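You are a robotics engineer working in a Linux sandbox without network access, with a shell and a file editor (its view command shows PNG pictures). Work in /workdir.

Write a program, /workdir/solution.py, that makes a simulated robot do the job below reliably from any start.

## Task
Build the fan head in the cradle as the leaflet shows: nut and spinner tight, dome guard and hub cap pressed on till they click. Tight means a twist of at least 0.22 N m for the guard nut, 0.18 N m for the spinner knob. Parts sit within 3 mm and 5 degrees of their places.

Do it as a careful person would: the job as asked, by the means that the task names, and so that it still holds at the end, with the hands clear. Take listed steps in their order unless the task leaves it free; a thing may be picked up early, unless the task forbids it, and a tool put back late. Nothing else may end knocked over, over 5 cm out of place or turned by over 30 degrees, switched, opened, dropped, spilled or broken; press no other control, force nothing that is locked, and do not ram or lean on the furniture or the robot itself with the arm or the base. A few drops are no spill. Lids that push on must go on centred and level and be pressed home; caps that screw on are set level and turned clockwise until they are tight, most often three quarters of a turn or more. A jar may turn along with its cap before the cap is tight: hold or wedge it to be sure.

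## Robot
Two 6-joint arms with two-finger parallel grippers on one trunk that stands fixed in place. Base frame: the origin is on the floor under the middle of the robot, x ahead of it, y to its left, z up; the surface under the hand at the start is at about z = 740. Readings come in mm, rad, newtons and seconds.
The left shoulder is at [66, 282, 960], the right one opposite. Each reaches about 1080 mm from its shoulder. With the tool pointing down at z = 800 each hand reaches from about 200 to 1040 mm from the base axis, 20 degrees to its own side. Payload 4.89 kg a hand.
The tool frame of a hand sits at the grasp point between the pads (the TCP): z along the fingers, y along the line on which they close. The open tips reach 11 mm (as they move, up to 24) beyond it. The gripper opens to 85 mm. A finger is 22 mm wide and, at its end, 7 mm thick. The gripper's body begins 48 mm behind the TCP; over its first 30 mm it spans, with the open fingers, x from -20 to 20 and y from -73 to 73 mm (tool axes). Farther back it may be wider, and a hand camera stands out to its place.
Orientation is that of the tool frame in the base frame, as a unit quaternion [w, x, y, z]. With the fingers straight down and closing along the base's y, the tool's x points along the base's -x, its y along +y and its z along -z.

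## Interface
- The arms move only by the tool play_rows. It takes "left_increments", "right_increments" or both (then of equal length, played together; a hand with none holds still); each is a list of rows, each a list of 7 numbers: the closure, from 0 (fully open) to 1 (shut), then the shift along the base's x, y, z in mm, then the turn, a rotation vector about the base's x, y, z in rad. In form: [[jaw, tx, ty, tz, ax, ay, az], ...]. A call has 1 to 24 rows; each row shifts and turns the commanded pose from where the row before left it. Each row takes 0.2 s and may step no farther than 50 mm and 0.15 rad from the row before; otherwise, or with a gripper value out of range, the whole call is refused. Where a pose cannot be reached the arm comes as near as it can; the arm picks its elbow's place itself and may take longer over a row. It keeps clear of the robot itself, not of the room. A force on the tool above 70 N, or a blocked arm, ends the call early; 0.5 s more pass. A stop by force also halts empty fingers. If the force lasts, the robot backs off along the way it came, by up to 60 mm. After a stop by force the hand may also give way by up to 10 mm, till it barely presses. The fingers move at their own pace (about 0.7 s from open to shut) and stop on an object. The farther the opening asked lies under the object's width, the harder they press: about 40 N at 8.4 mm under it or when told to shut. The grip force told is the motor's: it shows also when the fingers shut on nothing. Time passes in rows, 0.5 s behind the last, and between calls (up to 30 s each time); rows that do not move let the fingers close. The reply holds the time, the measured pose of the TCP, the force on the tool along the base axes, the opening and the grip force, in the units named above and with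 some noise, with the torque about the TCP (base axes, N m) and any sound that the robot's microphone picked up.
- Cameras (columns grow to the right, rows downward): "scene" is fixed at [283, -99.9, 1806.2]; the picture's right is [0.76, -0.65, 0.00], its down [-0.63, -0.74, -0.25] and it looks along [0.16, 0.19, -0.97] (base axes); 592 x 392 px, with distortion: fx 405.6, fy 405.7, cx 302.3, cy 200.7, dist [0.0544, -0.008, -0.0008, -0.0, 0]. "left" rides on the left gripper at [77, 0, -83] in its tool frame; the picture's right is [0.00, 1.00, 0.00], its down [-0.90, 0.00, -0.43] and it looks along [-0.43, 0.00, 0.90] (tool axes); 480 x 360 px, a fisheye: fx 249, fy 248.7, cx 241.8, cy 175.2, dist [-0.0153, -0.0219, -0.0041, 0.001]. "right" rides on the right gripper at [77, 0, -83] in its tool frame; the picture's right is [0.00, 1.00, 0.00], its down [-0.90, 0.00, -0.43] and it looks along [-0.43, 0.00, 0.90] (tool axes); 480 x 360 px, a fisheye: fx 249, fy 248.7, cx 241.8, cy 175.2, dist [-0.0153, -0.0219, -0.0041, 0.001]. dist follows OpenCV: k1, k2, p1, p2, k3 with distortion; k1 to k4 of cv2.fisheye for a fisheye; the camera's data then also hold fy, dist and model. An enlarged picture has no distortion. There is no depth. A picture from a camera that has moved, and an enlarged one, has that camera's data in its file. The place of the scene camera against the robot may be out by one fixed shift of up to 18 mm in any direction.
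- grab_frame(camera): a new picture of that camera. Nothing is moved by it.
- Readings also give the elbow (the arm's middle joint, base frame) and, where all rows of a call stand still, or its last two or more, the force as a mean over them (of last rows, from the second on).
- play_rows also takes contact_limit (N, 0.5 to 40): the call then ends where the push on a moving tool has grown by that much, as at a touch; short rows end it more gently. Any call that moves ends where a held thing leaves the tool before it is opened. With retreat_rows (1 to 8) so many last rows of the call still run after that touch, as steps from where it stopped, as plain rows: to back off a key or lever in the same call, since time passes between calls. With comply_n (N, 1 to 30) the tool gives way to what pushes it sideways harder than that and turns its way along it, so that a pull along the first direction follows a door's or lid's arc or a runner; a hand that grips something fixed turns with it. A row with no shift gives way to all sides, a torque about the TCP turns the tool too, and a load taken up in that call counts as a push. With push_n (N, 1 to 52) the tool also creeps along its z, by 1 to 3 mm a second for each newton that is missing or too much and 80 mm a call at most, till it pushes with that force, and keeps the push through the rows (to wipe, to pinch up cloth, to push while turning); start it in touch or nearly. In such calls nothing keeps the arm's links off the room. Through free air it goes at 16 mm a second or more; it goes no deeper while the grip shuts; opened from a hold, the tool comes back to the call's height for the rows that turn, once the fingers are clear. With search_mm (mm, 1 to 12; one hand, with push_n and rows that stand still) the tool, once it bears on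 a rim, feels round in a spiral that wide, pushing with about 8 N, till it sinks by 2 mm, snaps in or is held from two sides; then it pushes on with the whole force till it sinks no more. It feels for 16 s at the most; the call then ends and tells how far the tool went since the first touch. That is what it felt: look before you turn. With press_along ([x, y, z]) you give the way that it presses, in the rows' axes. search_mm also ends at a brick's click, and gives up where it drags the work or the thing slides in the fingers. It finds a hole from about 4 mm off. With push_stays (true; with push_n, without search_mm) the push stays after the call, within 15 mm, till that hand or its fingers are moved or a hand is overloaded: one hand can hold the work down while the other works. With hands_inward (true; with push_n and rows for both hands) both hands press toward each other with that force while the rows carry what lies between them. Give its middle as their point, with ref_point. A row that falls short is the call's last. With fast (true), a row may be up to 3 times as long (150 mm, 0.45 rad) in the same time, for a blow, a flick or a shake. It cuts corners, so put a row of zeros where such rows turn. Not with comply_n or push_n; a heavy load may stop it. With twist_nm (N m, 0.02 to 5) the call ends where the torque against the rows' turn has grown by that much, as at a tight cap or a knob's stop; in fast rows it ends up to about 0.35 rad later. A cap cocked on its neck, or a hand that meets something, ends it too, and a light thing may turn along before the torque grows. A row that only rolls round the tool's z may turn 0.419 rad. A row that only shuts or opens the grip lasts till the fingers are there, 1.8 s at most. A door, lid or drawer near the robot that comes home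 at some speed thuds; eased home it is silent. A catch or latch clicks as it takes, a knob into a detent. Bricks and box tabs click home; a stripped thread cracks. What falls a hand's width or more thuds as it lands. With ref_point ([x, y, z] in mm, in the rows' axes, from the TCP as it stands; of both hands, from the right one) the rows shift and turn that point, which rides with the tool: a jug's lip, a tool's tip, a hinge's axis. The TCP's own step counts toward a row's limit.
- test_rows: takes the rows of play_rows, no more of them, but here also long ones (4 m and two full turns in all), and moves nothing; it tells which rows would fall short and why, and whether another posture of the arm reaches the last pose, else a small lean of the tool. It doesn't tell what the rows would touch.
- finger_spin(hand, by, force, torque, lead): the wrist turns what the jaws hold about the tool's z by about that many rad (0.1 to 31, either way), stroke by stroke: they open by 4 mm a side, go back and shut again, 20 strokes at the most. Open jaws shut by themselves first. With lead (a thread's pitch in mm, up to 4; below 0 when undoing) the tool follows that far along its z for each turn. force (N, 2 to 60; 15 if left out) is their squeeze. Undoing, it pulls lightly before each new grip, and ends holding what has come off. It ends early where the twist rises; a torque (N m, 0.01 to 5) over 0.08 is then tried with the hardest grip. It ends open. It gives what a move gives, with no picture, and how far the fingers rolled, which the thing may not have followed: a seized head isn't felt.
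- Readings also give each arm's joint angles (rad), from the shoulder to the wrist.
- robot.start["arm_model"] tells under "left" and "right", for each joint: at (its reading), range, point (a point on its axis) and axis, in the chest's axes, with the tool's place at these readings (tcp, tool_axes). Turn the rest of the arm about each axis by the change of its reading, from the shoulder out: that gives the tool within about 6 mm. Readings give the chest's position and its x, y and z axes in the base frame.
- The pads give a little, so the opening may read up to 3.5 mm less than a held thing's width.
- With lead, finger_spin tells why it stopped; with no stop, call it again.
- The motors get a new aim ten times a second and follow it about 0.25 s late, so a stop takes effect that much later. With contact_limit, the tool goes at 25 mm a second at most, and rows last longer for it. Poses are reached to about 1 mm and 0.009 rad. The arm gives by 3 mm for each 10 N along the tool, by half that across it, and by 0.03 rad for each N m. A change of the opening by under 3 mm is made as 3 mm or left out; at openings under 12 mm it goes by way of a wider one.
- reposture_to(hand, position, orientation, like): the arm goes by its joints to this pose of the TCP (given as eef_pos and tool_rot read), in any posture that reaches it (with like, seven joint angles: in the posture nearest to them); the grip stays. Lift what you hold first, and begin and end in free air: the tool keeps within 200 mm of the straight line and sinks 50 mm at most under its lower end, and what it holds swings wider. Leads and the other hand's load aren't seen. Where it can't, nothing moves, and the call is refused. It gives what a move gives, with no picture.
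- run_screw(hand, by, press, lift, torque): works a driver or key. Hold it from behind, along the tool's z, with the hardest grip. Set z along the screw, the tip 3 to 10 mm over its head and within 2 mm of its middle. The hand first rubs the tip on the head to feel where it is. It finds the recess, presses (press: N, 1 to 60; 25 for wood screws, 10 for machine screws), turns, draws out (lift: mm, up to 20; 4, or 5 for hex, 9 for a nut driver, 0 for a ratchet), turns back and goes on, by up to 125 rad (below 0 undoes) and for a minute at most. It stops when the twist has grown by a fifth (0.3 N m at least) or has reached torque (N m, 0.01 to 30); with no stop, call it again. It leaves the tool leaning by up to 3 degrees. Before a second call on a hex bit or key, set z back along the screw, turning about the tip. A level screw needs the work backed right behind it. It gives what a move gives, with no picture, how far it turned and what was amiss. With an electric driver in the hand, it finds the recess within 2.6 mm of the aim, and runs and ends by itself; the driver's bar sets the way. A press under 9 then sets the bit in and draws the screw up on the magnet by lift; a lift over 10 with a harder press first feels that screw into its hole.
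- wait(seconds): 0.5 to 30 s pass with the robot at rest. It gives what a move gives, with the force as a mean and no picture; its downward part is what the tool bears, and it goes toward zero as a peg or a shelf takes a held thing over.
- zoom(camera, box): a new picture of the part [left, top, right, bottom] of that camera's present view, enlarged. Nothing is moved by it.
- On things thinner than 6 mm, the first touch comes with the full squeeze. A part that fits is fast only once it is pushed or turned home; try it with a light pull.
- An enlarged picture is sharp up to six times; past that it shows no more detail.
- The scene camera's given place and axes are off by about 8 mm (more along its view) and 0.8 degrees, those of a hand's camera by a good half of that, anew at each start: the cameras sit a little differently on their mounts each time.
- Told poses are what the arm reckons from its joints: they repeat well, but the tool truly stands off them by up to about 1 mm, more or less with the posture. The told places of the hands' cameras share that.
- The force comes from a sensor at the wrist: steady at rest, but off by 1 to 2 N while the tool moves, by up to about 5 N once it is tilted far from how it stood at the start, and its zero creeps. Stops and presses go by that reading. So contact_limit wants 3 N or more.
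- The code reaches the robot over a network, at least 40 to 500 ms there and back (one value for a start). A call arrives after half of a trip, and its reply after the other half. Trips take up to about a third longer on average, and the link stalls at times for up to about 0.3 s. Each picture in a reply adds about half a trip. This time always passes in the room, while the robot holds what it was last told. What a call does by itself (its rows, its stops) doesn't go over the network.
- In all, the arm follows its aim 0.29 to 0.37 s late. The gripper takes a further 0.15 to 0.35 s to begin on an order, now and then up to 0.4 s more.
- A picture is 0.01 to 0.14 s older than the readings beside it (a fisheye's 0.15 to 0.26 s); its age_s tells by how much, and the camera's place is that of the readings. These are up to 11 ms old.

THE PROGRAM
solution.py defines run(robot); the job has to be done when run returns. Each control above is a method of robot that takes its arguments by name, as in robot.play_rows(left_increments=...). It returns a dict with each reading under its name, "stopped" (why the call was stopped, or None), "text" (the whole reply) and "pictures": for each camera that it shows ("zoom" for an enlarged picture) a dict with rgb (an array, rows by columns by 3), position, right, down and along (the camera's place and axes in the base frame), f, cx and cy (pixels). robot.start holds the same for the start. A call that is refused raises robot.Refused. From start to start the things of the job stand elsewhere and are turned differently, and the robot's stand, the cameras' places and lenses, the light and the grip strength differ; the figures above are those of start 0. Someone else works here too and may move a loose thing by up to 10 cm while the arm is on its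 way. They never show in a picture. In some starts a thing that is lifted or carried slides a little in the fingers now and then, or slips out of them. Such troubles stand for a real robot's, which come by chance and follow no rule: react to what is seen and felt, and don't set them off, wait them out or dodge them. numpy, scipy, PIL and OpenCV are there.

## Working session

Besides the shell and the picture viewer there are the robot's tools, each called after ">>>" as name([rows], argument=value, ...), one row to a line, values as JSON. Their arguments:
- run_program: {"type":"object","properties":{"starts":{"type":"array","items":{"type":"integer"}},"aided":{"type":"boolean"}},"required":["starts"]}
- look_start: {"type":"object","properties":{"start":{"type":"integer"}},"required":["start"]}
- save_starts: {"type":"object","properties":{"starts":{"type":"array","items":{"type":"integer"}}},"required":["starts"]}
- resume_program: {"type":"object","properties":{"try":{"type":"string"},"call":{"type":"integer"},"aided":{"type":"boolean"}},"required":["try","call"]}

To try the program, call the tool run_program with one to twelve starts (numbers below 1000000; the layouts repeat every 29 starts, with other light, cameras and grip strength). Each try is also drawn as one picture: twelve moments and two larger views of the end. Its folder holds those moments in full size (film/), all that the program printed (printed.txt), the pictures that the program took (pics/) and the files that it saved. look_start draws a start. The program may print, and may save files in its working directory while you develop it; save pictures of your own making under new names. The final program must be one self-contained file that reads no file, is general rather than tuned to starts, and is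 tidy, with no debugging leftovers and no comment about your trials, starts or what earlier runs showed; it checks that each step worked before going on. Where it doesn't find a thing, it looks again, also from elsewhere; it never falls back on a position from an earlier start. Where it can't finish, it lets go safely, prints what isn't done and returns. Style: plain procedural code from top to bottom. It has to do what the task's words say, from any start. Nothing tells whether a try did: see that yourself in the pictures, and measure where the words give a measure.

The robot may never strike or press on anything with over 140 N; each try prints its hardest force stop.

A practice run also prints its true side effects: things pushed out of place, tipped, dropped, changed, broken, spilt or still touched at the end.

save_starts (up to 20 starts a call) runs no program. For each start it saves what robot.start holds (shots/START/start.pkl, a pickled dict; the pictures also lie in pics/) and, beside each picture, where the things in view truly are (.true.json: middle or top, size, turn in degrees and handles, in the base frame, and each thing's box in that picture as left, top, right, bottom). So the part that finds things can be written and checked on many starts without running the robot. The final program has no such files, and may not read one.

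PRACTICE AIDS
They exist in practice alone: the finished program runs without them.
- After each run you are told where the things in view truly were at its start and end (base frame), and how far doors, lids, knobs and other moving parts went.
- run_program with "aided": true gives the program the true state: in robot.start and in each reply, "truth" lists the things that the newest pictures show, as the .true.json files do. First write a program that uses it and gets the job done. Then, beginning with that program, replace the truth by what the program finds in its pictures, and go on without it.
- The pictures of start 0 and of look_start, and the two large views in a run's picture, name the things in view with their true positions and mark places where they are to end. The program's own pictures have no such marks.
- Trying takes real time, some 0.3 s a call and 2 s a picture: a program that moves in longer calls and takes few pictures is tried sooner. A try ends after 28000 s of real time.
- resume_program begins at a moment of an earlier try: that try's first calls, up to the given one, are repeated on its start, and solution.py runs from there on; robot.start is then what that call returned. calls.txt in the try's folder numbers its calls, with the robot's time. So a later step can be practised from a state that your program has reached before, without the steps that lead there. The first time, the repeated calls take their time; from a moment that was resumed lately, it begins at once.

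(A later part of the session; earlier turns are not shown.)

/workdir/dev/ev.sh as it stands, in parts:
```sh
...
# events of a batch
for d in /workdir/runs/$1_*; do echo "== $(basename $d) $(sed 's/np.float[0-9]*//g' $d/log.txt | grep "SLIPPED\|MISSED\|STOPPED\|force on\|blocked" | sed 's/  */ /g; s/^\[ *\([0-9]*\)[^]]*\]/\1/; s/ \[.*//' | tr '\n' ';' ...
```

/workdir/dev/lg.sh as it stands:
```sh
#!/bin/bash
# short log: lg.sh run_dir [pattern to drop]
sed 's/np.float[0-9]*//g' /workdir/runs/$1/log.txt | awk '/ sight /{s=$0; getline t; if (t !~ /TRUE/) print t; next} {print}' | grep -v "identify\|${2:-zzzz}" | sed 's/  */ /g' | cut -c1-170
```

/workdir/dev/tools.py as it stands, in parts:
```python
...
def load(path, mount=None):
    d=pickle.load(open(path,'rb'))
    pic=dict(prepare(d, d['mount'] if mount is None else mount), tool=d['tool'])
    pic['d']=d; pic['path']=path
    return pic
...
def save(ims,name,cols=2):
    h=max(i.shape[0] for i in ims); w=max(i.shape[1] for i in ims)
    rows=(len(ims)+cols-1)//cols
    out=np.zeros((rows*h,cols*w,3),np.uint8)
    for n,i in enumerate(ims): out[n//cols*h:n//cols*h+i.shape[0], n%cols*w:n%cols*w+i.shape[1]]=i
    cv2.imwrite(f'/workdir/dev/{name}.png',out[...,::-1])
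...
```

>>> run_program(starts=[95,96,97,98,99,100,101,102,103,104,105,106])

```text
start 95: the program ran to its end; ended at 900 s after 300 calls; force stops 0; side effects: none; picture: runs/047_start95/film.png
truly, at the start (base frame, mm): fan motor middle [570.0, 140.0, 797.0], turned -99.0 degrees; bowl guard middle [548.0, 366.0, 759.0], turned -159.0 degrees; fan impeller middle [352.0, -70.0, 754.0], turned -70.0 degrees; guard nut middle [406.0, 59.0, 746.0], turned -77.0 degrees; spinner knob middle [452.0, 142.0, 748.0], turned 9.0 degrees; dome guard middle [542.0, -113.0, 769.0], turned -86.0 degrees; hub cap middle [320.0, -208.0, 746.0], turned -174.0 degrees; leaflet middle [772.0, 9.0, 873.0], turned -96.0 degrees; blue plug middle [485.0, 571.0, 747.0], turned -90.0 degrees; green plug middle [430.0, 571.0, 747.0], turned -90.0 degrees; red plug middle [375.0, 559.0, 747.0], turned -90.0 degrees
truly, at the end (base frame, mm): fan motor middle [490.0, 70.0, 805.0], turned -89.0 degrees; bowl guard middle [491.0, 71.0, 822.0], turned -157.0 degrees; fan impeller middle [490.0, 71.0, 836.0], turned -70.0 degrees; guard nut middle [490.0, 70.0, 812.0], turned -81.0 degrees; spinner knob middle [490.0, 70.0, 858.0], turned 88.0 degrees; dome guard middle [491.0, 71.0, 862.0], turned -86.0 degrees; hub cap middle [491.0, 71.0, 890.0], turned -174.0 degrees; red plug middle [375.0, 559.0, 747.0], turned -90.0 degrees; green plug middle [430.0, 571.0, 747.0], turned -90.0 degrees; yellow plug middle [320.0, 559.0, 747.0], turned -90.0 degrees; blue plug middle [485.0, 571.0, 747.0], turned -90.0 degrees; leaflet middle [772.0, 9.0, 873.0], turned -96.0 degrees
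The fan head is built: nut and spinner are tight, dome guard and hub cap have clicked.

start 96: the program ran to its end; ended at 828 s after 277 calls; force stops 0; side effects: none; picture: runs/047_start96/film.png
truly, at the start (base frame, mm): fan motor middle [435.0, 303.0, 797.0], turned -147.0 degrees; bowl guard middle [636.0, 318.0, 759.0], turned -83.0 degrees; fan impeller middle [433.0, 139.0, 754.0], turned 132.0 degrees; guard nut middle [481.0, 386.0, 746.0], turned 66.0 degrees; spinner knob middle [647.0, 60.0, 748.0], turned 90.0 degrees; dome guard middle [572.0, -122.0, 769.0], turned 24.0 degrees; hub cap middle [406.0, -75.0, 746.0], turned -162.0 degrees; leaflet middle [884.0, 59.0, 873.0], turned -94.0 degrees; red plug middle [475.0, 609.0, 747.0], turned -90.0 degrees; green plug middle [530.0, 621.0, 747.0], turned -90.0 degrees
truly, at the end (base frame, mm): fan motor middle [591.0, 121.0, 805.0], turned 180.0 degrees; bowl guard middle [590.0, 120.0, 822.0], turned -179.0 degrees; fan impeller middle [590.0, 121.0, 836.0], turned 130.0 degrees; guard nut middle [591.0, 121.0, 812.0], turned 47.0 degrees; spinner knob middle [591.0, 121.0, 858.0], turned 101.0 degrees; dome guard middle [590.0, 120.0, 862.0], turned 25.0 degrees; hub cap middle [590.0, 120.0, 890.0], turned -162.0 degrees; yellow plug middle [420.0, 609.0, 747.0], turned -90.0 degrees; red plug middle [475.0, 609.0, 747.0], turned -90.0 degrees; green plug middle [530.0, 621.0, 747.0], turned -90.0 degrees; leaflet middle [884.0, 59.0, 873.0], turned -94.0 degrees; blue plug middle [585.0, 621.0, 747.0], turned -90.0 degrees
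The fan head is built: nut and spinner are tight, dome guard and hub cap have clicked.

start 97: the program ran to its end; ended at 842 s after 252 calls; force stops 0; side effects: none; picture: runs/047_start97/film.png
truly, at the start (base frame, mm): fan motor middle [386.0, 264.0, 797.0], turned -117.0 degrees; bowl guard middle [577.0, 291.0, 759.0], turned 51.0 degrees; fan impeller middle [388.0, -49.0, 754.0], turned 83.0 degrees; guard nut middle [432.0, 126.0, 746.0], turned 80.0 degrees; spinner knob middle [354.0, -247.0, 748.0], turned 180.0 degrees; dome guard middle [595.0, -121.0, 769.0], turned 64.0 degrees; hub cap middle [356.0, -187.0, 746.0], turned -85.0 degrees; leaflet middle [845.0, 84.0, 873.0], turned -85.0 degrees; blue plug middle [535.0, 521.0, 747.0], turned -90.0 degrees
truly, at the end (base frame, mm): fan motor middle [540.0, 20.0, 805.0], turned -88.0 degrees; bowl guard middle [540.0, 20.0, 822.0], turned 52.0 degrees; fan impeller middle [540.0, 20.0, 836.0], turned 83.0 degrees; guard nut middle [540.0, 20.0, 812.0], turned 78.0 degrees; spinner knob middle [540.0, 20.0, 858.0], turned 115.0 degrees; dome guard middle [540.0, 20.0, 862.0], turned 94.0 degrees; hub cap middle [540.0, 20.0, 890.0], turned -85.0 degrees; red plug middle [425.0, 509.0, 747.0], turned -90.0 degrees; yellow plug middle [370.0, 509.0, 747.0], turned -90.0 degrees; green plug middle [480.0, 521.0, 747.0], turned -90.0 degrees; blue plug middle [535.0, 521.0, 747.0], turned -90.0 degrees; leaflet middle [845.0, 84.0, 873.0], turned -85.0 degrees
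The fan head is built: nut and spinner are tight, dome guard and hub cap have clicked.

start 98: the program ran to its end; ended at 956 s after 348 calls; force stops 0; side effects: none; picture: runs/047_start98/film.png
truly, at the start (base frame, mm): fan motor middle [369.0, 167.0, 797.0], turned -156.0 degrees; bowl guard middle [567.0, 248.0, 759.0], turned 125.0 degrees; fan impeller middle [416.0, -40.0, 754.0], turned -86.0 degrees; guard nut middle [449.0, 82.0, 746.0], turned 32.0 degrees; spinner knob middle [643.0, 34.0, 748.0], turned 151.0 degrees; dome guard middle [598.0, -130.0, 769.0], turned -84.0 degrees; hub cap middle [450.0, -175.0, 746.0], turned 29.0 degrees; blue plug middle [535.0, 571.0, 747.0], turned -90.0 degrees; leaflet middle [822.0, 86.0, 873.0], turned -85.0 degrees; green plug middle [480.0, 571.0, 747.0], turned -90.0 degrees; red plug middle [425.0, 559.0, 747.0], turned -90.0 degrees
truly, at the end (base frame, mm): fan motor middle [540.0, 70.0, 805.0], turned -179.0 degrees; bowl guard middle [540.0, 70.0, 822.0], turned 125.0 degrees; fan impeller middle [540.0, 70.0, 836.0], turned -88.0 degrees; guard nut middle [540.0, 70.0, 812.0], turned 114.0 degrees; spinner knob middle [540.0, 70.0, 858.0], turned 127.0 degrees; dome guard middle [540.0, 70.0, 862.0], turned -84.0 degrees; hub cap middle [540.0, 70.0, 890.0], turned 30.0 degrees; red plug middle [425.0, 559.0, 747.0], turned -90.0 degrees; yellow plug middle [370.0, 559.0, 747.0], turned -90.0 degrees; green plug middle [480.0, 571.0, 747.0], turned -90.0 degrees; blue plug middle [535.0, 571.0, 747.0], turned -90.0 degrees; leaflet middle [822.0, 86.0, 873.0], turned -85.0 degrees
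The fan head is built: nut and spinner are tight, dome guard and hub cap have clicked.

start 99: the program ran to its end; ended at 779 s after 250 calls; force stops 0; side effects: none; picture: runs/047_start99/film.png
truly, at the start (base frame, mm): fan motor middle [426.0, 235.0, 797.0], turned -162.0 degrees; bowl guard middle [552.0, 384.0, 759.0], turned -2.0 degrees; fan impeller middle [316.0, -46.0, 754.0], turned -162.0 degrees; guard nut middle [325.0, 174.0, 746.0], turned 10.0 degrees; spinner knob middle [393.0, 370.0, 748.0], turned 69.0 degrees; dome guard middle [542.0, -75.0, 769.0], turned -100.0 degrees; hub cap middle [315.0, -169.0, 746.0], turned -163.0 degrees; blue plug middle [485.0, 621.0, 747.0], turned -90.0 degrees; leaflet middle [801.0, 90.0, 873.0], turned -95.0 degrees; green plug middle [430.0, 621.0, 747.0], turned -90.0 degrees; red plug middle [375.0, 609.0, 747.0], turned -90.0 degrees; yellow plug middle [320.0, 609.0, 747.0], turned -90.0 degrees
truly, at the end (base frame, mm): fan motor middle [490.0, 120.0, 805.0], turned -178.0 degrees; bowl guard middle [490.0, 120.0, 822.0], turned 0.0 degrees; fan impeller middle [490.0, 120.0, 836.0], turned -161.0 degrees; guard nut middle [490.0, 120.0, 812.0], turned -6.0 degrees; spinner knob middle [490.0, 120.0, 858.0], turned 47.0 degrees; dome guard middle [490.0, 120.0, 862.0], turned -100.0 degrees; hub cap middle [490.0, 120.0, 890.0], turned -163.0 degrees; red plug middle [375.0, 609.0, 747.0], turned -90.0 degrees; green plug middle [430.0, 621.0, 747.0], turned -90.0 degrees; yellow plug middle [320.0, 609.0, 747.0], turned -90.0 degrees; blue plug middle [485.0, 621.0, 747.0], turned -90.0 degrees; leaflet middle [801.0, 90.0, 873.0], turned -95.0 degrees
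The fan head is built: nut and spinner are tight, dome guard and hub cap have clicked.

start 100: the program ran to its end; ended at 777 s after 251 calls; force stops 0; side effects: none; picture: runs/047_start100/film.png
truly, at the start (base frame, mm): fan motor middle [426.0, 252.0, 797.0], turned 91.0 degrees; bowl guard middle [358.0, 502.0, 759.0], turned 176.0 degrees; fan impeller middle [318.0, 116.0, 754.0], turned 80.0 degrees; guard nut middle [546.0, 307.0, 746.0], turned 161.0 degrees; spinner knob middle [304.0, 247.0, 748.0], turned -15.0 degrees; dome guard middle [503.0, -6.0, 769.0], turned -92.0 degrees; hub cap middle [364.0, -129.0, 746.0], turned -28.0 degrees; leaflet middle [776.0, 121.0, 873.0], turned -79.0 degrees; red plug middle [375.0, 659.0, 747.0], turned -90.0 degrees; green plug middle [430.0, 671.0, 747.0], turned -90.0 degrees; blue plug middle [485.0, 671.0, 747.0], turned -90.0 degrees; yellow plug middle [320.0, 659.0, 747.0], turned -90.0 degrees
truly, at the end (base frame, mm): fan motor middle [490.0, 170.0, 805.0], turned 91.0 degrees; bowl guard middle [491.0, 170.0, 822.0], turned 119.0 degrees; fan impeller middle [490.0, 170.0, 836.0], turned 79.0 degrees; guard nut middle [490.0, 170.0, 812.0], turned -137.0 degrees; spinner knob middle [490.0, 170.0, 858.0], turned -39.0 degrees; dome guard middle [491.0, 170.0, 862.0], turned -92.0 degrees; hub cap middle [491.0, 170.0, 890.0], turned -29.0 degrees; red plug middle [375.0, 659.0, 747.0], turned -90.0 degrees; leaflet middle [776.0, 121.0, 873.0], turned -79.0 degrees; green plug middle [430.0, 671.0, 747.0], turned -90.0 degrees; yellow plug middle [320.0, 659.0, 747.0], turned -90.0 degrees; blue plug middle [485.0, 671.0, 747.0], turned -90.0 degrees
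The fan head is built: nut and spinner are tight, dome guard and hub cap have clicked.

start 101: the program ran to its end; ended at 984 s after 330 calls; force stops 0; side effects: none; picture: runs/047_start101/film.png
truly, at the start (base frame, mm): fan motor middle [312.0, 225.0, 797.0], turned -26.0 degrees; bowl guard middle [533.0, 344.0, 759.0], turned 13.0 degrees; fan impeller middle [314.0, -109.0, 754.0], turned 138.0 degrees; guard nut middle [540.0, 164.0, 746.0], turned 94.0 degrees; spinner knob middle [391.0, 32.0, 748.0], turned 173.0 degrees; dome guard middle [572.0, -138.0, 769.0], turned -84.0 degrees; hub cap middle [311.0, -256.0, 746.0], turned -105.0 degrees; leaflet middle [800.0, 140.0, 873.0], turned -87.0 degrees; blue plug middle [485.0, 571.0, 747.0], turned -90.0 degrees
truly, at the end (base frame, mm): fan motor middle [490.0, 70.0, 805.0], turned 2.0 degrees; bowl guard middle [490.0, 70.0, 822.0], turned 10.0 degrees; fan impeller middle [490.0, 70.0, 836.0], turned 140.0 degrees; guard nut middle [490.0, 70.0, 812.0], turned 29.0 degrees; spinner knob middle [490.0, 70.0, 858.0], turned -167.0 degrees; dome guard middle [490.0, 70.0, 862.0], turned -84.0 degrees; hub cap middle [490.0, 70.0, 890.0], turned -105.0 degrees; red plug middle [375.0, 559.0, 747.0], turned -90.0 degrees; green plug middle [430.0, 571.0, 747.0], turned -90.0 degrees; yellow plug middle [320.0, 559.0, 747.0], turned -90.0 degrees; blue plug middle [485.0, 571.0, 747.0], turned -90.0 degrees; leaflet middle [800.0, 140.0, 873.0], turned -87.0 degrees
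The fan head is built: nut and spinner are tight, dome guard and hub cap have clicked.

start 102: the program ran to its end; ended at 916 s after 364 calls; force stops 0; side effects: none; picture: runs/047_start102/film.png
truly, at the start (base frame, mm): fan motor middle [277.0, 218.0, 797.0], turned 167.0 degrees; bowl guard middle [482.0, 282.0, 759.0], turned 107.0 degrees; fan impeller middle [306.0, -22.0, 754.0], turned -4.0 degrees; guard nut middle [269.0, 384.0, 746.0], turned -137.0 degrees; spinner knob middle [529.0, 105.0, 748.0], turned 73.0 degrees; dome guard middle [510.0, -63.0, 769.0], turned -87.0 degrees; hub cap middle [295.0, -147.0, 746.0], turned -105.0 degrees; leaflet middle [730.0, 204.0, 873.0], turned -85.0 degrees; blue plug middle [435.0, 621.0, 747.0], turned -90.0 degrees; green plug middle [380.0, 621.0, 747.0], turned -90.0 degrees
truly, at the end (base frame, mm): fan motor middle [440.0, 120.0, 805.0], turned -178.0 degrees; bowl guard middle [440.0, 120.0, 822.0], turned -71.0 degrees; fan impeller middle [440.0, 120.0, 836.0], turned -3.0 degrees; guard nut middle [440.0, 120.0, 812.0], turned -155.0 degrees; spinner knob middle [440.0, 120.0, 858.0], turned 48.0 degrees; dome guard middle [440.0, 120.0, 862.0], turned -88.0 degrees; hub cap middle [440.0, 120.0, 890.0], turned -104.0 degrees; green plug middle [380.0, 621.0, 747.0], turned -90.0 degrees; blue plug middle [435.0, 621.0, 747.0], turned -90.0 degrees; red plug middle [325.0, 609.0, 747.0], turned -90.0 degrees; yellow plug middle [270.0, 609.0, 747.0], turned -90.0 degrees; leaflet middle [730.0, 204.0, 873.0], turned -85.0 degrees
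The fan head is built: nut and spinner are tight, dome guard and hub cap have clicked.

start 103: the program ran to its end; ended at 901 s after 281 calls; force stops 0; side effects: none; picture: runs/047_start103/film.png
truly, at the start (base frame, mm): fan motor middle [709.0, 199.0, 797.0], turned -58.0 degrees; bowl guard middle [704.0, 3.0, 759.0], turned -145.0 degrees; fan impeller middle [447.0, -29.0, 754.0], turned 75.0 degrees; guard nut middle [525.0, 99.0, 746.0], turned 27.0 degrees; spinner knob middle [656.0, 156.0, 748.0], turned 123.0 degrees; dome guard middle [492.0, -265.0, 769.0], turned -140.0 degrees; hub cap middle [653.0, -195.0, 746.0], turned -29.0 degrees; leaflet middle [881.0, -229.0, 873.0], turned -142.0 degrees
truly, at the end (base frame, mm): fan motor middle [608.0, -85.0, 805.0], turned -44.0 degrees; bowl guard middle [608.0, -85.0, 822.0], turned -143.0 degrees; fan impeller middle [609.0, -84.0, 836.0], turned 76.0 degrees; guard nut middle [608.0, -85.0, 812.0], turned 14.0 degrees; spinner knob middle [608.0, -85.0, 858.0], turned 85.0 degrees; dome guard middle [608.0, -85.0, 862.0], turned -141.0 degrees; hub cap middle [608.0, -85.0, 892.0], turned -103.0 degrees; leaflet middle [881.0, -229.0, 873.0], turned -142.0 degrees
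The fan head is built: nut and spinner are tight, dome guard and hub cap have clicked.

start 104: the program ran to its end; ended at 1006 s after 339 calls; force stops 0; side effects: none; picture: runs/047_start104/film.png
truly, at the start (base frame, mm): fan motor middle [362.0, 41.0, 797.0], turned 119.0 degrees; bowl guard middle [569.0, 241.0, 759.0], turned -75.0 degrees; fan impeller middle [381.0, -280.0, 754.0], turned 40.0 degrees; guard nut middle [406.0, 183.0, 746.0], turned 70.0 degrees; spinner knob middle [599.0, -53.0, 748.0], turned -12.0 degrees; dome guard middle [603.0, -276.0, 769.0], turned -91.0 degrees; hub cap middle [687.0, -47.0, 746.0], turned 22.0 degrees; blue plug middle [535.0, 471.0, 747.0], turned -90.0 degrees; leaflet middle [840.0, -35.0, 873.0], turned -91.0 degrees; green plug middle [480.0, 471.0, 747.0], turned -90.0 degrees; red plug middle [425.0, 459.0, 747.0], turned -90.0 degrees; yellow plug middle [370.0, 459.0, 747.0], turned -90.0 degrees
truly, at the end (base frame, mm): fan motor middle [540.0, -30.0, 805.0], turned 92.0 degrees; bowl guard middle [540.0, -30.0, 822.0], turned -73.0 degrees; fan impeller middle [540.0, -30.0, 836.0], turned 40.0 degrees; guard nut middle [540.0, -30.0, 812.0], turned 55.0 degrees; spinner knob middle [540.0, -30.0, 858.0], turned -43.0 degrees; dome guard middle [540.0, -30.0, 862.0], turned -92.0 degrees; hub cap middle [540.0, -30.0, 890.0], turned 22.0 degrees; leaflet middle [840.0, -35.0, 873.0], turned -91.0 degrees
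The fan head is built: nut and spinner are tight, dome guard and hub cap have clicked.

start 105: the program ran to its end; ended at 934 s after 303 calls; force stops 0; side effects: none; picture: runs/047_start105/film.png
truly, at the start (base frame, mm): fan motor middle [325.0, 260.0, 797.0], turned 8.0 degrees; bowl guard middle [462.0, 257.0, 759.0], turned 5.0 degrees; fan impeller middle [283.0, -149.0, 754.0], turned 89.0 degrees; guard nut middle [420.0, 115.0, 746.0], turned 51.0 degrees; spinner knob middle [336.0, 61.0, 748.0], turned -74.0 degrees; dome guard middle [471.0, -140.0, 769.0], turned -2.0 degrees; hub cap middle [294.0, -263.0, 746.0], turned 117.0 degrees; leaflet middle [733.0, 50.0, 873.0], turned -89.0 degrees; blue plug middle [435.0, 521.0, 747.0], turned -90.0 degrees
truly, at the end (base frame, mm): fan motor middle [440.0, 20.0, 805.0], turned 2.0 degrees; bowl guard middle [440.0, 20.0, 822.0], turned -142.0 degrees; fan impeller middle [440.0, 20.0, 836.0], turned 89.0 degrees; guard nut middle [440.0, 20.0, 812.0], turned 161.0 degrees; spinner knob middle [440.0, 20.0, 858.0], turned -96.0 degrees; dome guard middle [440.0, 20.0, 862.0], turned 28.0 degrees; hub cap middle [440.0, 20.0, 890.0], turned 117.0 degrees; green plug middle [380.0, 521.0, 747.0], turned -90.0 degrees; blue plug middle [435.0, 521.0, 747.0], turned -90.0 degrees; red plug middle [325.0, 509.0, 747.0], turned -90.0 degrees; yellow plug middle [270.0, 509.0, 747.0], turned -90.0 degrees; leaflet middle [733.0, 50.0, 873.0], turned -89.0 degrees
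The fan head is built: nut and spinner are tight, dome guard and hub cap have clicked.

start 106: the program ran to its end; ended at 839 s after 276 calls; force stops 0; side effects: none; picture: runs/047_start106/film.png
truly, at the start (base frame, mm): fan motor middle [612.0, 40.0, 797.0], turned 94.0 degrees; bowl guard middle [502.0, 192.0, 759.0], turned -92.0 degrees; fan impeller middle [379.0, -113.0, 754.0], turned 108.0 degrees; guard nut middle [359.0, 356.0, 746.0], turned 17.0 degrees; spinner knob middle [367.0, 301.0, 748.0], turned -80.0 degrees; dome guard middle [601.0, -166.0, 769.0], turned 96.0 degrees; hub cap middle [360.0, 27.0, 746.0], turned -164.0 degrees; leaflet middle [841.0, 113.0, 873.0], turned -100.0 degrees; blue plug middle [535.0, 521.0, 747.0], turned -90.0 degrees; green plug middle [480.0, 521.0, 747.0], turned -90.0 degrees
truly, at the end (base frame, mm): fan motor middle [540.0, 20.0, 805.0], turned 91.0 degrees; bowl guard middle [540.0, 20.0, 822.0], turned -90.0 degrees; fan impeller middle [540.0, 20.0, 836.0], turned 107.0 degrees; guard nut middle [540.0, 20.0, 812.0], turned 37.0 degrees; spinner knob middle [540.0, 20.0, 858.0], turned -105.0 degrees; dome guard middle [540.0, 20.0, 862.0], turned 96.0 degrees; hub cap middle [540.0, 20.0, 890.0], turned -164.0 degrees; leaflet middle [841.0, 113.0, 873.0], turned -100.0 degrees
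The fan head is built: nut and spinner are tight, dome guard and hub cap have clicked.
```

```bash
cd /workdir && ls runs/047_start103 | head; tail -22 runs/047_start103/calls.txt; grep -l "inspect hub cap" runs/0[34]*/log.txt | while read f; do r=$(grep -A1 "inspect hub cap" $f | tail -1 | sed 's/np.float[0-9]*//g'); echo "$f $r"; done | grep -v "884.0, 896.0" | cut -c1-160
```

```text
calls.txt
film
film.png
pics
printed.txt
solution.py
260 861.1 s play_rows
261 861.5 s zoom
262 863.2 s play_rows
263 866.1 s play_rows
264 868.5 s play_rows
265 870.9 s play_rows
266 873.2 s play_rows
267 873.5 s zoom
268 875.2 s play_rows
269 878.8 s play_rows
270 880.3 s play_rows
271 881.9 s play_rows
272 883.6 s play_rows
273 885.2 s play_rows
274 889.0 s play_rows
275 891.6 s play_rows
276 893.1 s play_rows
277 894.7 s play_rows
278 896.8 s play_rows
279 898.4 s play_rows
280 898.7 s zoom
281 901.0 s play_rows
runs/031_start4/log.txt             TRUE ([440.0, 70.0], [885.0, 898.0], 'tilt', 0, 'yaw', -77.0)
runs/036_start7/log.txt             TRUE ([440.0, 20.0], [885.0, 898.0], 'tilt', 0, 'yaw', -105.0)
runs/038_start51/log.txt             TRUE ([540.0, 20.0], [885.0, 898.0], 'tilt', 0, 'yaw', -3.0)
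```

View /workdir/runs/047_start103/film.png

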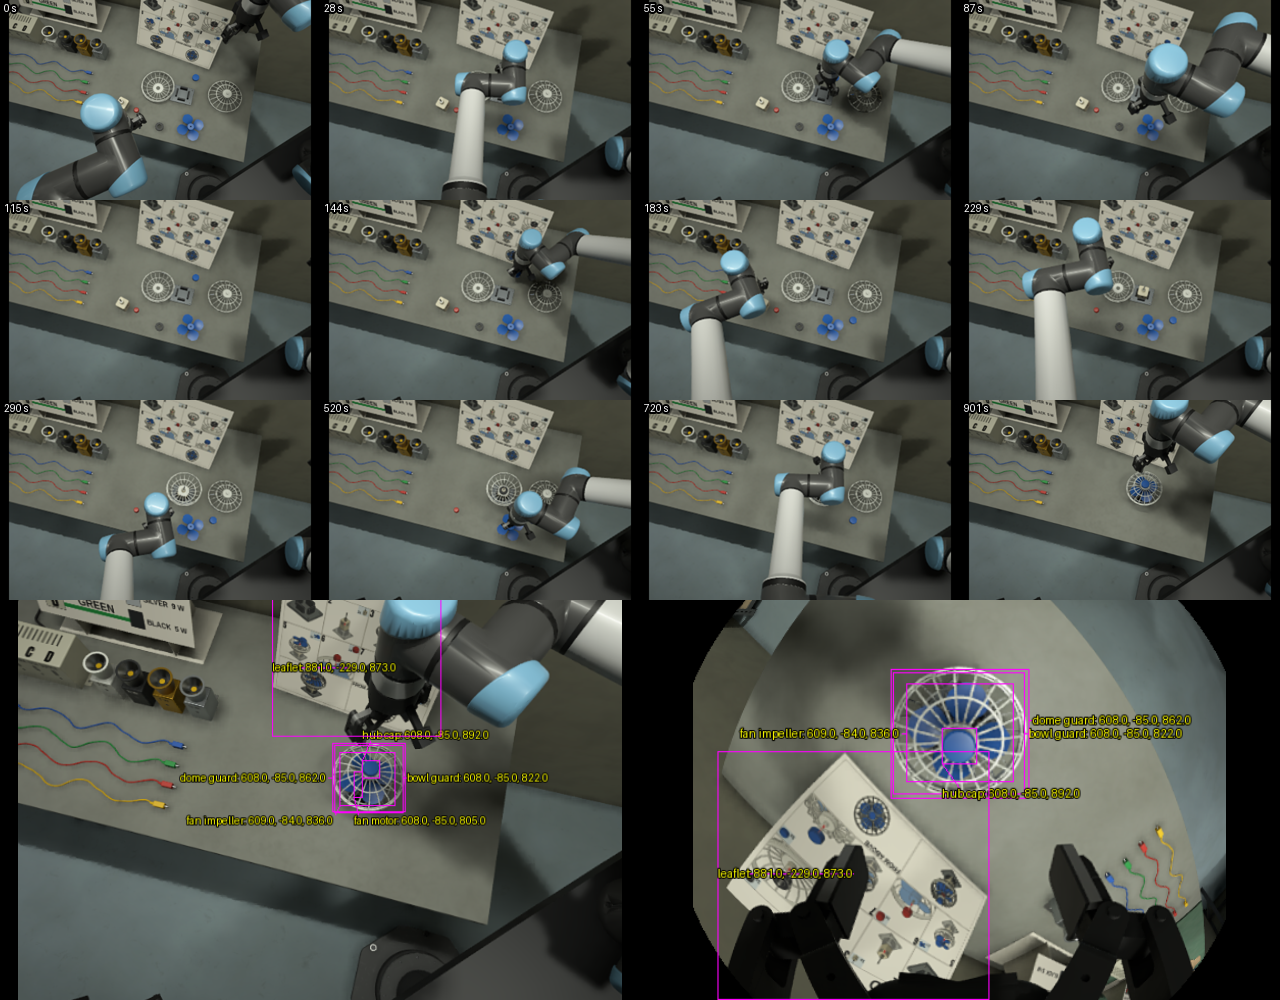

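```bash
cd /workdir && for r in 031_start4 036_start7 038_start51 046_start94; do echo "== $r"; dev/lg.sh $r | tail -14 | grep -v "shares\|END" | cut -c1-170; done
```

```text
== 031_start4
[ 781.7] ! play_rows ['stopped in row 3 (right hand): the held thing left the tool; the commanded pose is now the measured one']
[ 786.1] inspect dome guard [-0.08 -0.09 -0.15] [-0.14 -0.18] 0.91
 TRUE ([440.0, 70.0], [833.0, 891.0], 'tilt', 0, 'yaw', -85.0)
[ 796.5] grasp hub cap [325.83 206.68 764.92 0. -0. 0. ]
[ 812.4] HELD hub cap [ -0.1 -0.2 19.2 0. -77. ] tool [325.9 206.2 936.2 0. -0. 0. ] w 35.2
[ 814.5] in hand hub cap was [ 0.18 0.38 25.1 ] now [ 0.11 0.15 25.48] tilt [ 0.46 -0.16] yaw 0.0 at [439.09 69.75 910.42]
 TRUE ([440.0, 70.0], [911.0, 924.0], 'tilt', 0, 'yaw', -77.0)
[ 819.6] seat hub cap (0, 0) foot 144.5 of 145 at [ 0.05 -0.22 144.52] F [0.6, -0.3, 0.8]
[ 827.6] ! play_rows ['heard: snap']
[ 829.9] press 20 None [439.3 70.5 921.4 -0. -0. 0. ] [-3.3, 0.5, 21.9]
[ 835.4] inspect hub cap [ 0.18 -0.25 0.12] [0.09 0.03] 0.92
 TRUE ([440.0, 70.0], [885.0, 898.0], 'tilt', 0, 'yaw', -77.0)
== 036_start7
[1822.2] locate hub cap wide p205 [(0.97, 2, 7), (0.49, 168, 62), (0.49, 161, 87)] true ([-27, -170, 6], 0)
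[1840.7] locate hub cap close p209 [(0.96, 2, 6)] true ([-27, -170, 6], 0)
[1851.7] grasp hub cap [ 412.92 -147.71 764.92 0. -0. -0.17] room 12.92
[1872.2] HELD hub cap [ -0.72 -0.04 18.9 0. -112.24] tool [ 412.3 -147.8 935.9 -0. 0. -0.17] w 35.6
[1874.3] HELD hub cap [ -0.47 -0.13 17.3 1. -104.77] tool [439.6 21.1 935.3 0. 0. -0. ] w 35.6
[1874.3] in hand hub cap was [ 0.08 -0.08 25. ] now [-0.56 0.84 24.88] tilt [ 0.56 -0.23] yaw -75.85 at [440.06 21.99 910.42]
 TRUE ([440.0, 21.0], [911.0, 924.0], 'tilt', 1, 'yaw', -105.0)
[1878.8] seat hub cap (0, 0) foot 144.3 of 145 at [ 0.32 -0.04 144.33] F [-0.8, -0.8, 3.0]
[1880.1] ! play_rows ['heard: snap']
[1889.2] press 20 None [439.4 21.4 921.8 0. -0. -0. ] [-3.8, -4.9, 19.1]
[1894.6] inspect hub cap [ 0.26 -0.07 0.55] [-0.17 -0.04] 0.9
 TRUE ([440.0, 20.0], [885.0, 898.0], 'tilt', 0, 'yaw', -105.0)
== 038_start51
[ 800.1] grasp hub cap [ 430.48 -216.49 764.92 0. -0. 0. ] room 16.47
[ 813.2] MOVED hub cap [ 431. -216. 746. 0.] -> [ 510. -277. 746. 0.] [740.0, 752.0]
[ 813.2] MISSED hub cap False [ 0.32 -0.31 23.98 -0. 0. 0. ] 52.4
[ 859.7] grasp hub cap [ 509.5 -277.92 764.92 0. -0. 0. ] room 16.47
[ 881.5] HELD hub cap [-0.17 0.7 16. 0. -3.23] tool [ 508.8 -277.7 936. 0. -0. 0. ] w 35.6
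[ 884.2] in hand hub cap was [-0.1 -0.34 24.9 ] now [-1.16 0.33 23.86] tilt [0.04 0.03] yaw -0.0 at [541.8 20.63 912.15]
 TRUE ([541.0, 21.0], [914.0, 926.0], 'tilt', 0, 'yaw', -3.0)
[ 889.1] seat hub cap (0, 0) foot 143.6 of 145 at [ 0.8 -0.03 143.65] F [-1.2, -0.1, 3.7]
[ 890.4] ! play_rows ['heard: snap']
[ 900.0] press 20 None [540.3 19.2 921.7 -0. -0.01 -0. ] [-4.9, -2.4, 19.7]
[ 905.7] inspect hub cap [ 0.07 -0.19 0.53] [-0.1 -0.01] 0.9
 TRUE ([540.0, 20.0], [885.0, 898.0], 'tilt', 0, 'yaw', -3.0)
== 046_start94
[ 751.6] press 32 snap [438.6 20.8 907.7 -0. 0. 0. ] [-4.9, -4.2, 33.0]
[ 757.3] inspect dome guard [ 0.41 0.22 -0.08] [-0.15 0.01] 0.9
 TRUE ([440.0, 20.0], [833.0, 891.0], 'tilt', 0, 'yaw', -89.0)
[ 763.2] grasp hub cap [ 305.99 -240.36 764.92 0. -0. 0. ] room 16.47
[ 784.0] HELD hub cap [-0.85 -0.53 18.89 1. 88.23] tool [ 305.3 -240.5 935.9 0. 0.01 -0. ] w 36.0
[ 786.7] in hand hub cap was [-0.31 -0.12 24.9 ] now [-0.63 -0.31 25.24] tilt [ 0.39 -0.01] yaw 0.0 at [439.08 20.23 910.15]
 TRUE ([440.0, 20.0], [911.0, 924.0], 'tilt', 1, 'yaw', 88.0)
[ 791.5] seat hub cap [0. 0. 0.] foot 144.7 of 145 at [ 0.41 -0.02 144.66] F [0.5, -0.2, 1.0]
[ 803.0] ! play_rows ['heard: snap']
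[ 803.0] press 20 snap [439. 20.7 920.1 -0. -0. -0. ] [-0.5, -2.3, 21.0]
[ 808.7] inspect hub cap [ 0.68 0.52 -0.66] [0.62 0.03] 0.92
 TRUE ([440.0, 20.0], [884.0, 896.0], 'tilt', 0, 'yaw', 88.0)
```

```bash
cd /workdir && ls runs/047_start104/pics | head -8; python3 - <<'EOF'
import json,glob,numpy as np,os
f=sorted(glob.glob('runs/047_start104/pics/*zoom*.json'))[0]
print(open(f).read()[:600])
for d in sorted(glob.glob('runs/047_*'),key=lambda s:int(s.split('start')[1])):
    T=[float(l.split()[1]) for l in open(d+'/calls.txt') if l.strip().endswith('zoom')]
    out=[]
    for t,f in zip(T,sorted(glob.glob(d+'/pics/*zoom*.json'))):
        j=json.load(open(f)); z=j['position'][2]-83-740
        out.append((t,z))
    print(d[-8:],len(T),' '.join(('W' if abs(z-360)<12 else f'{z:.0f}') for t,z in out[18:]))
EOF
```

```text
000_left.json
000_left.png
000_right.json
000_right.png
000_scene.json
000_scene.png
007_zoom.json
007_zoom.png
{"position": [403.0, 0.7, 1183.0], "right": [0.0005, 1.0, -0.0004], "down": [0.9027, -0.0003, 0.4303], "along": [0.4303, -0.0006, -0.9027], "f": 353.9, "cx": 241.8, "cy": 363.7, "age_s": 0.195}
_start95 53 W 249 48 249 249 53 249 249 151 135 166 249 77 195 165 249 48 164 166 250 67 184 168 249 54 165 170 250 94 210 197 251 49 196 201
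_start96 50 W 249 52 251 249 152 134 166 249 76 195 166 249 48 165 166 249 66 183 166 251 54 169 170 250 94 210 196 251 49 196 202
_start97 47 W 249 151 133 167 249 77 196 166 249 48 164 166 250 66 186 167 250 54 168 172 250 94 210 197 250 49 196 202
_start98 72 W 249 48 W W W W 199 198 199 199 249 249 53 249 249 151 133 166 248 78 249 W W W W 199 200 199 199 249 77 196 166 249 48 164 166 250 65 183 167 249 53 167 170 250 94 211 196 250 49 194 202
_start99 47 W 249 152 134 166 249 77 197 166 249 48 165 167 251 67 184 167 249 53 167 170 251 94 210 196 250 49 196 201
start100 47 W 249 150 133 166 249 77 196 166 249 47 166 166 249 63 182 166 249 53 168 170 251 94 211 197 250 50 196 202
start101 64 W 249 48 249 249 53 249 248 150 132 166 249 76 198 166 249 48 164 166 250 66 186 167 249 53 249 W W W W 199 199 199 199 250 54 168 171 250 94 210 196 250 49 196 201
start102 52 W 249 54 249 248 150 132 166 249 77 195 166 249 73 249 48 165 166 250 66 185 167 248 53 167 170 251 94 210 197 250 50 196 202
start103 50 W 250 49 250 249 151 133 166 249 76 196 166 249 48 165 166 250 66 186 167 249 53 168 170 250 94 210 196 250 49 196 201
start104 63 W W W W W W W W W 251 77 250 54 250 250 49 247 247 148 129 164 246 74 193 162 246 46 162 164 251 64 182 167 250 54 168 172 250 94 210 196 247 46 192 197
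start105 53 W 249 48 249 249 52 250 249 151 131 166 249 77 196 165 249 47 164 166 251 66 185 167 250 54 170 172 250 93 210 196 250 50 196 201
start106 55 W W W W W W W W W 249 151 133 166 248 76 196 165 249 48 164 166 250 64 184 168 249 52 168 170 250 94 210 195 249 48 195 199
```

```bash
cd /workdir && python3 - <<'EOF'
import glob
from PIL import Image, ImageDraw
rows=[('98',[19,20,21,25,28,29]),('98',[36,37,38,39,44,47]),('101',[40,41,42,43,48,51])]
im=Image.new('RGB',(6*210,3*210))
for r,(s,idx) in enumerate(rows):
    fs=sorted(glob.glob(f'runs/047_start{s}/pics/*zoom*.png'))
    for c,i in enumerate(idx):
        p=Image.open(fs[i]).convert('RGB').resize((208,208)); ImageDraw.Draw(p).text((3,3),s+' '+fs[i].split('/')[-1][:3],fill='yellow'); im.paste(p,(c*210,r*210))
im.save('dev/m1.png')
EOF
sed -n 56,84p runs/047_start98/calls.txt | tr '\n' ';'
```

```text
56 99.9 s play_rows;57 99.9 s zoom;58 100.1 s test_rows;59 101.4 s play_rows;60 102.7 s play_rows;61 107.9 s play_rows;62 112.4 s play_rows;63 112.4 s zoom;64 113.8 s play_rows;65 116.5 s play_rows;66 118.4 s play_rows;67 118.5 s test_rows;68 120.4 s play_rows;69 123.5 s play_rows;70 125.4 s play_rows;71 126.2 s play_rows;72 127.7 s play_rows;73 130.2 s play_rows;74 133.3 s play_rows;75 134.6 s play_rows;76 134.6 s zoom;77 136.3 s play_rows;78 136.4 s zoom;79 138.1 s play_rows;80 138.2 s zoom;81 140.1 s play_rows;82 140.1 s zoom;83 147.8 s play_rows;84 149.5 s play_rows;
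```

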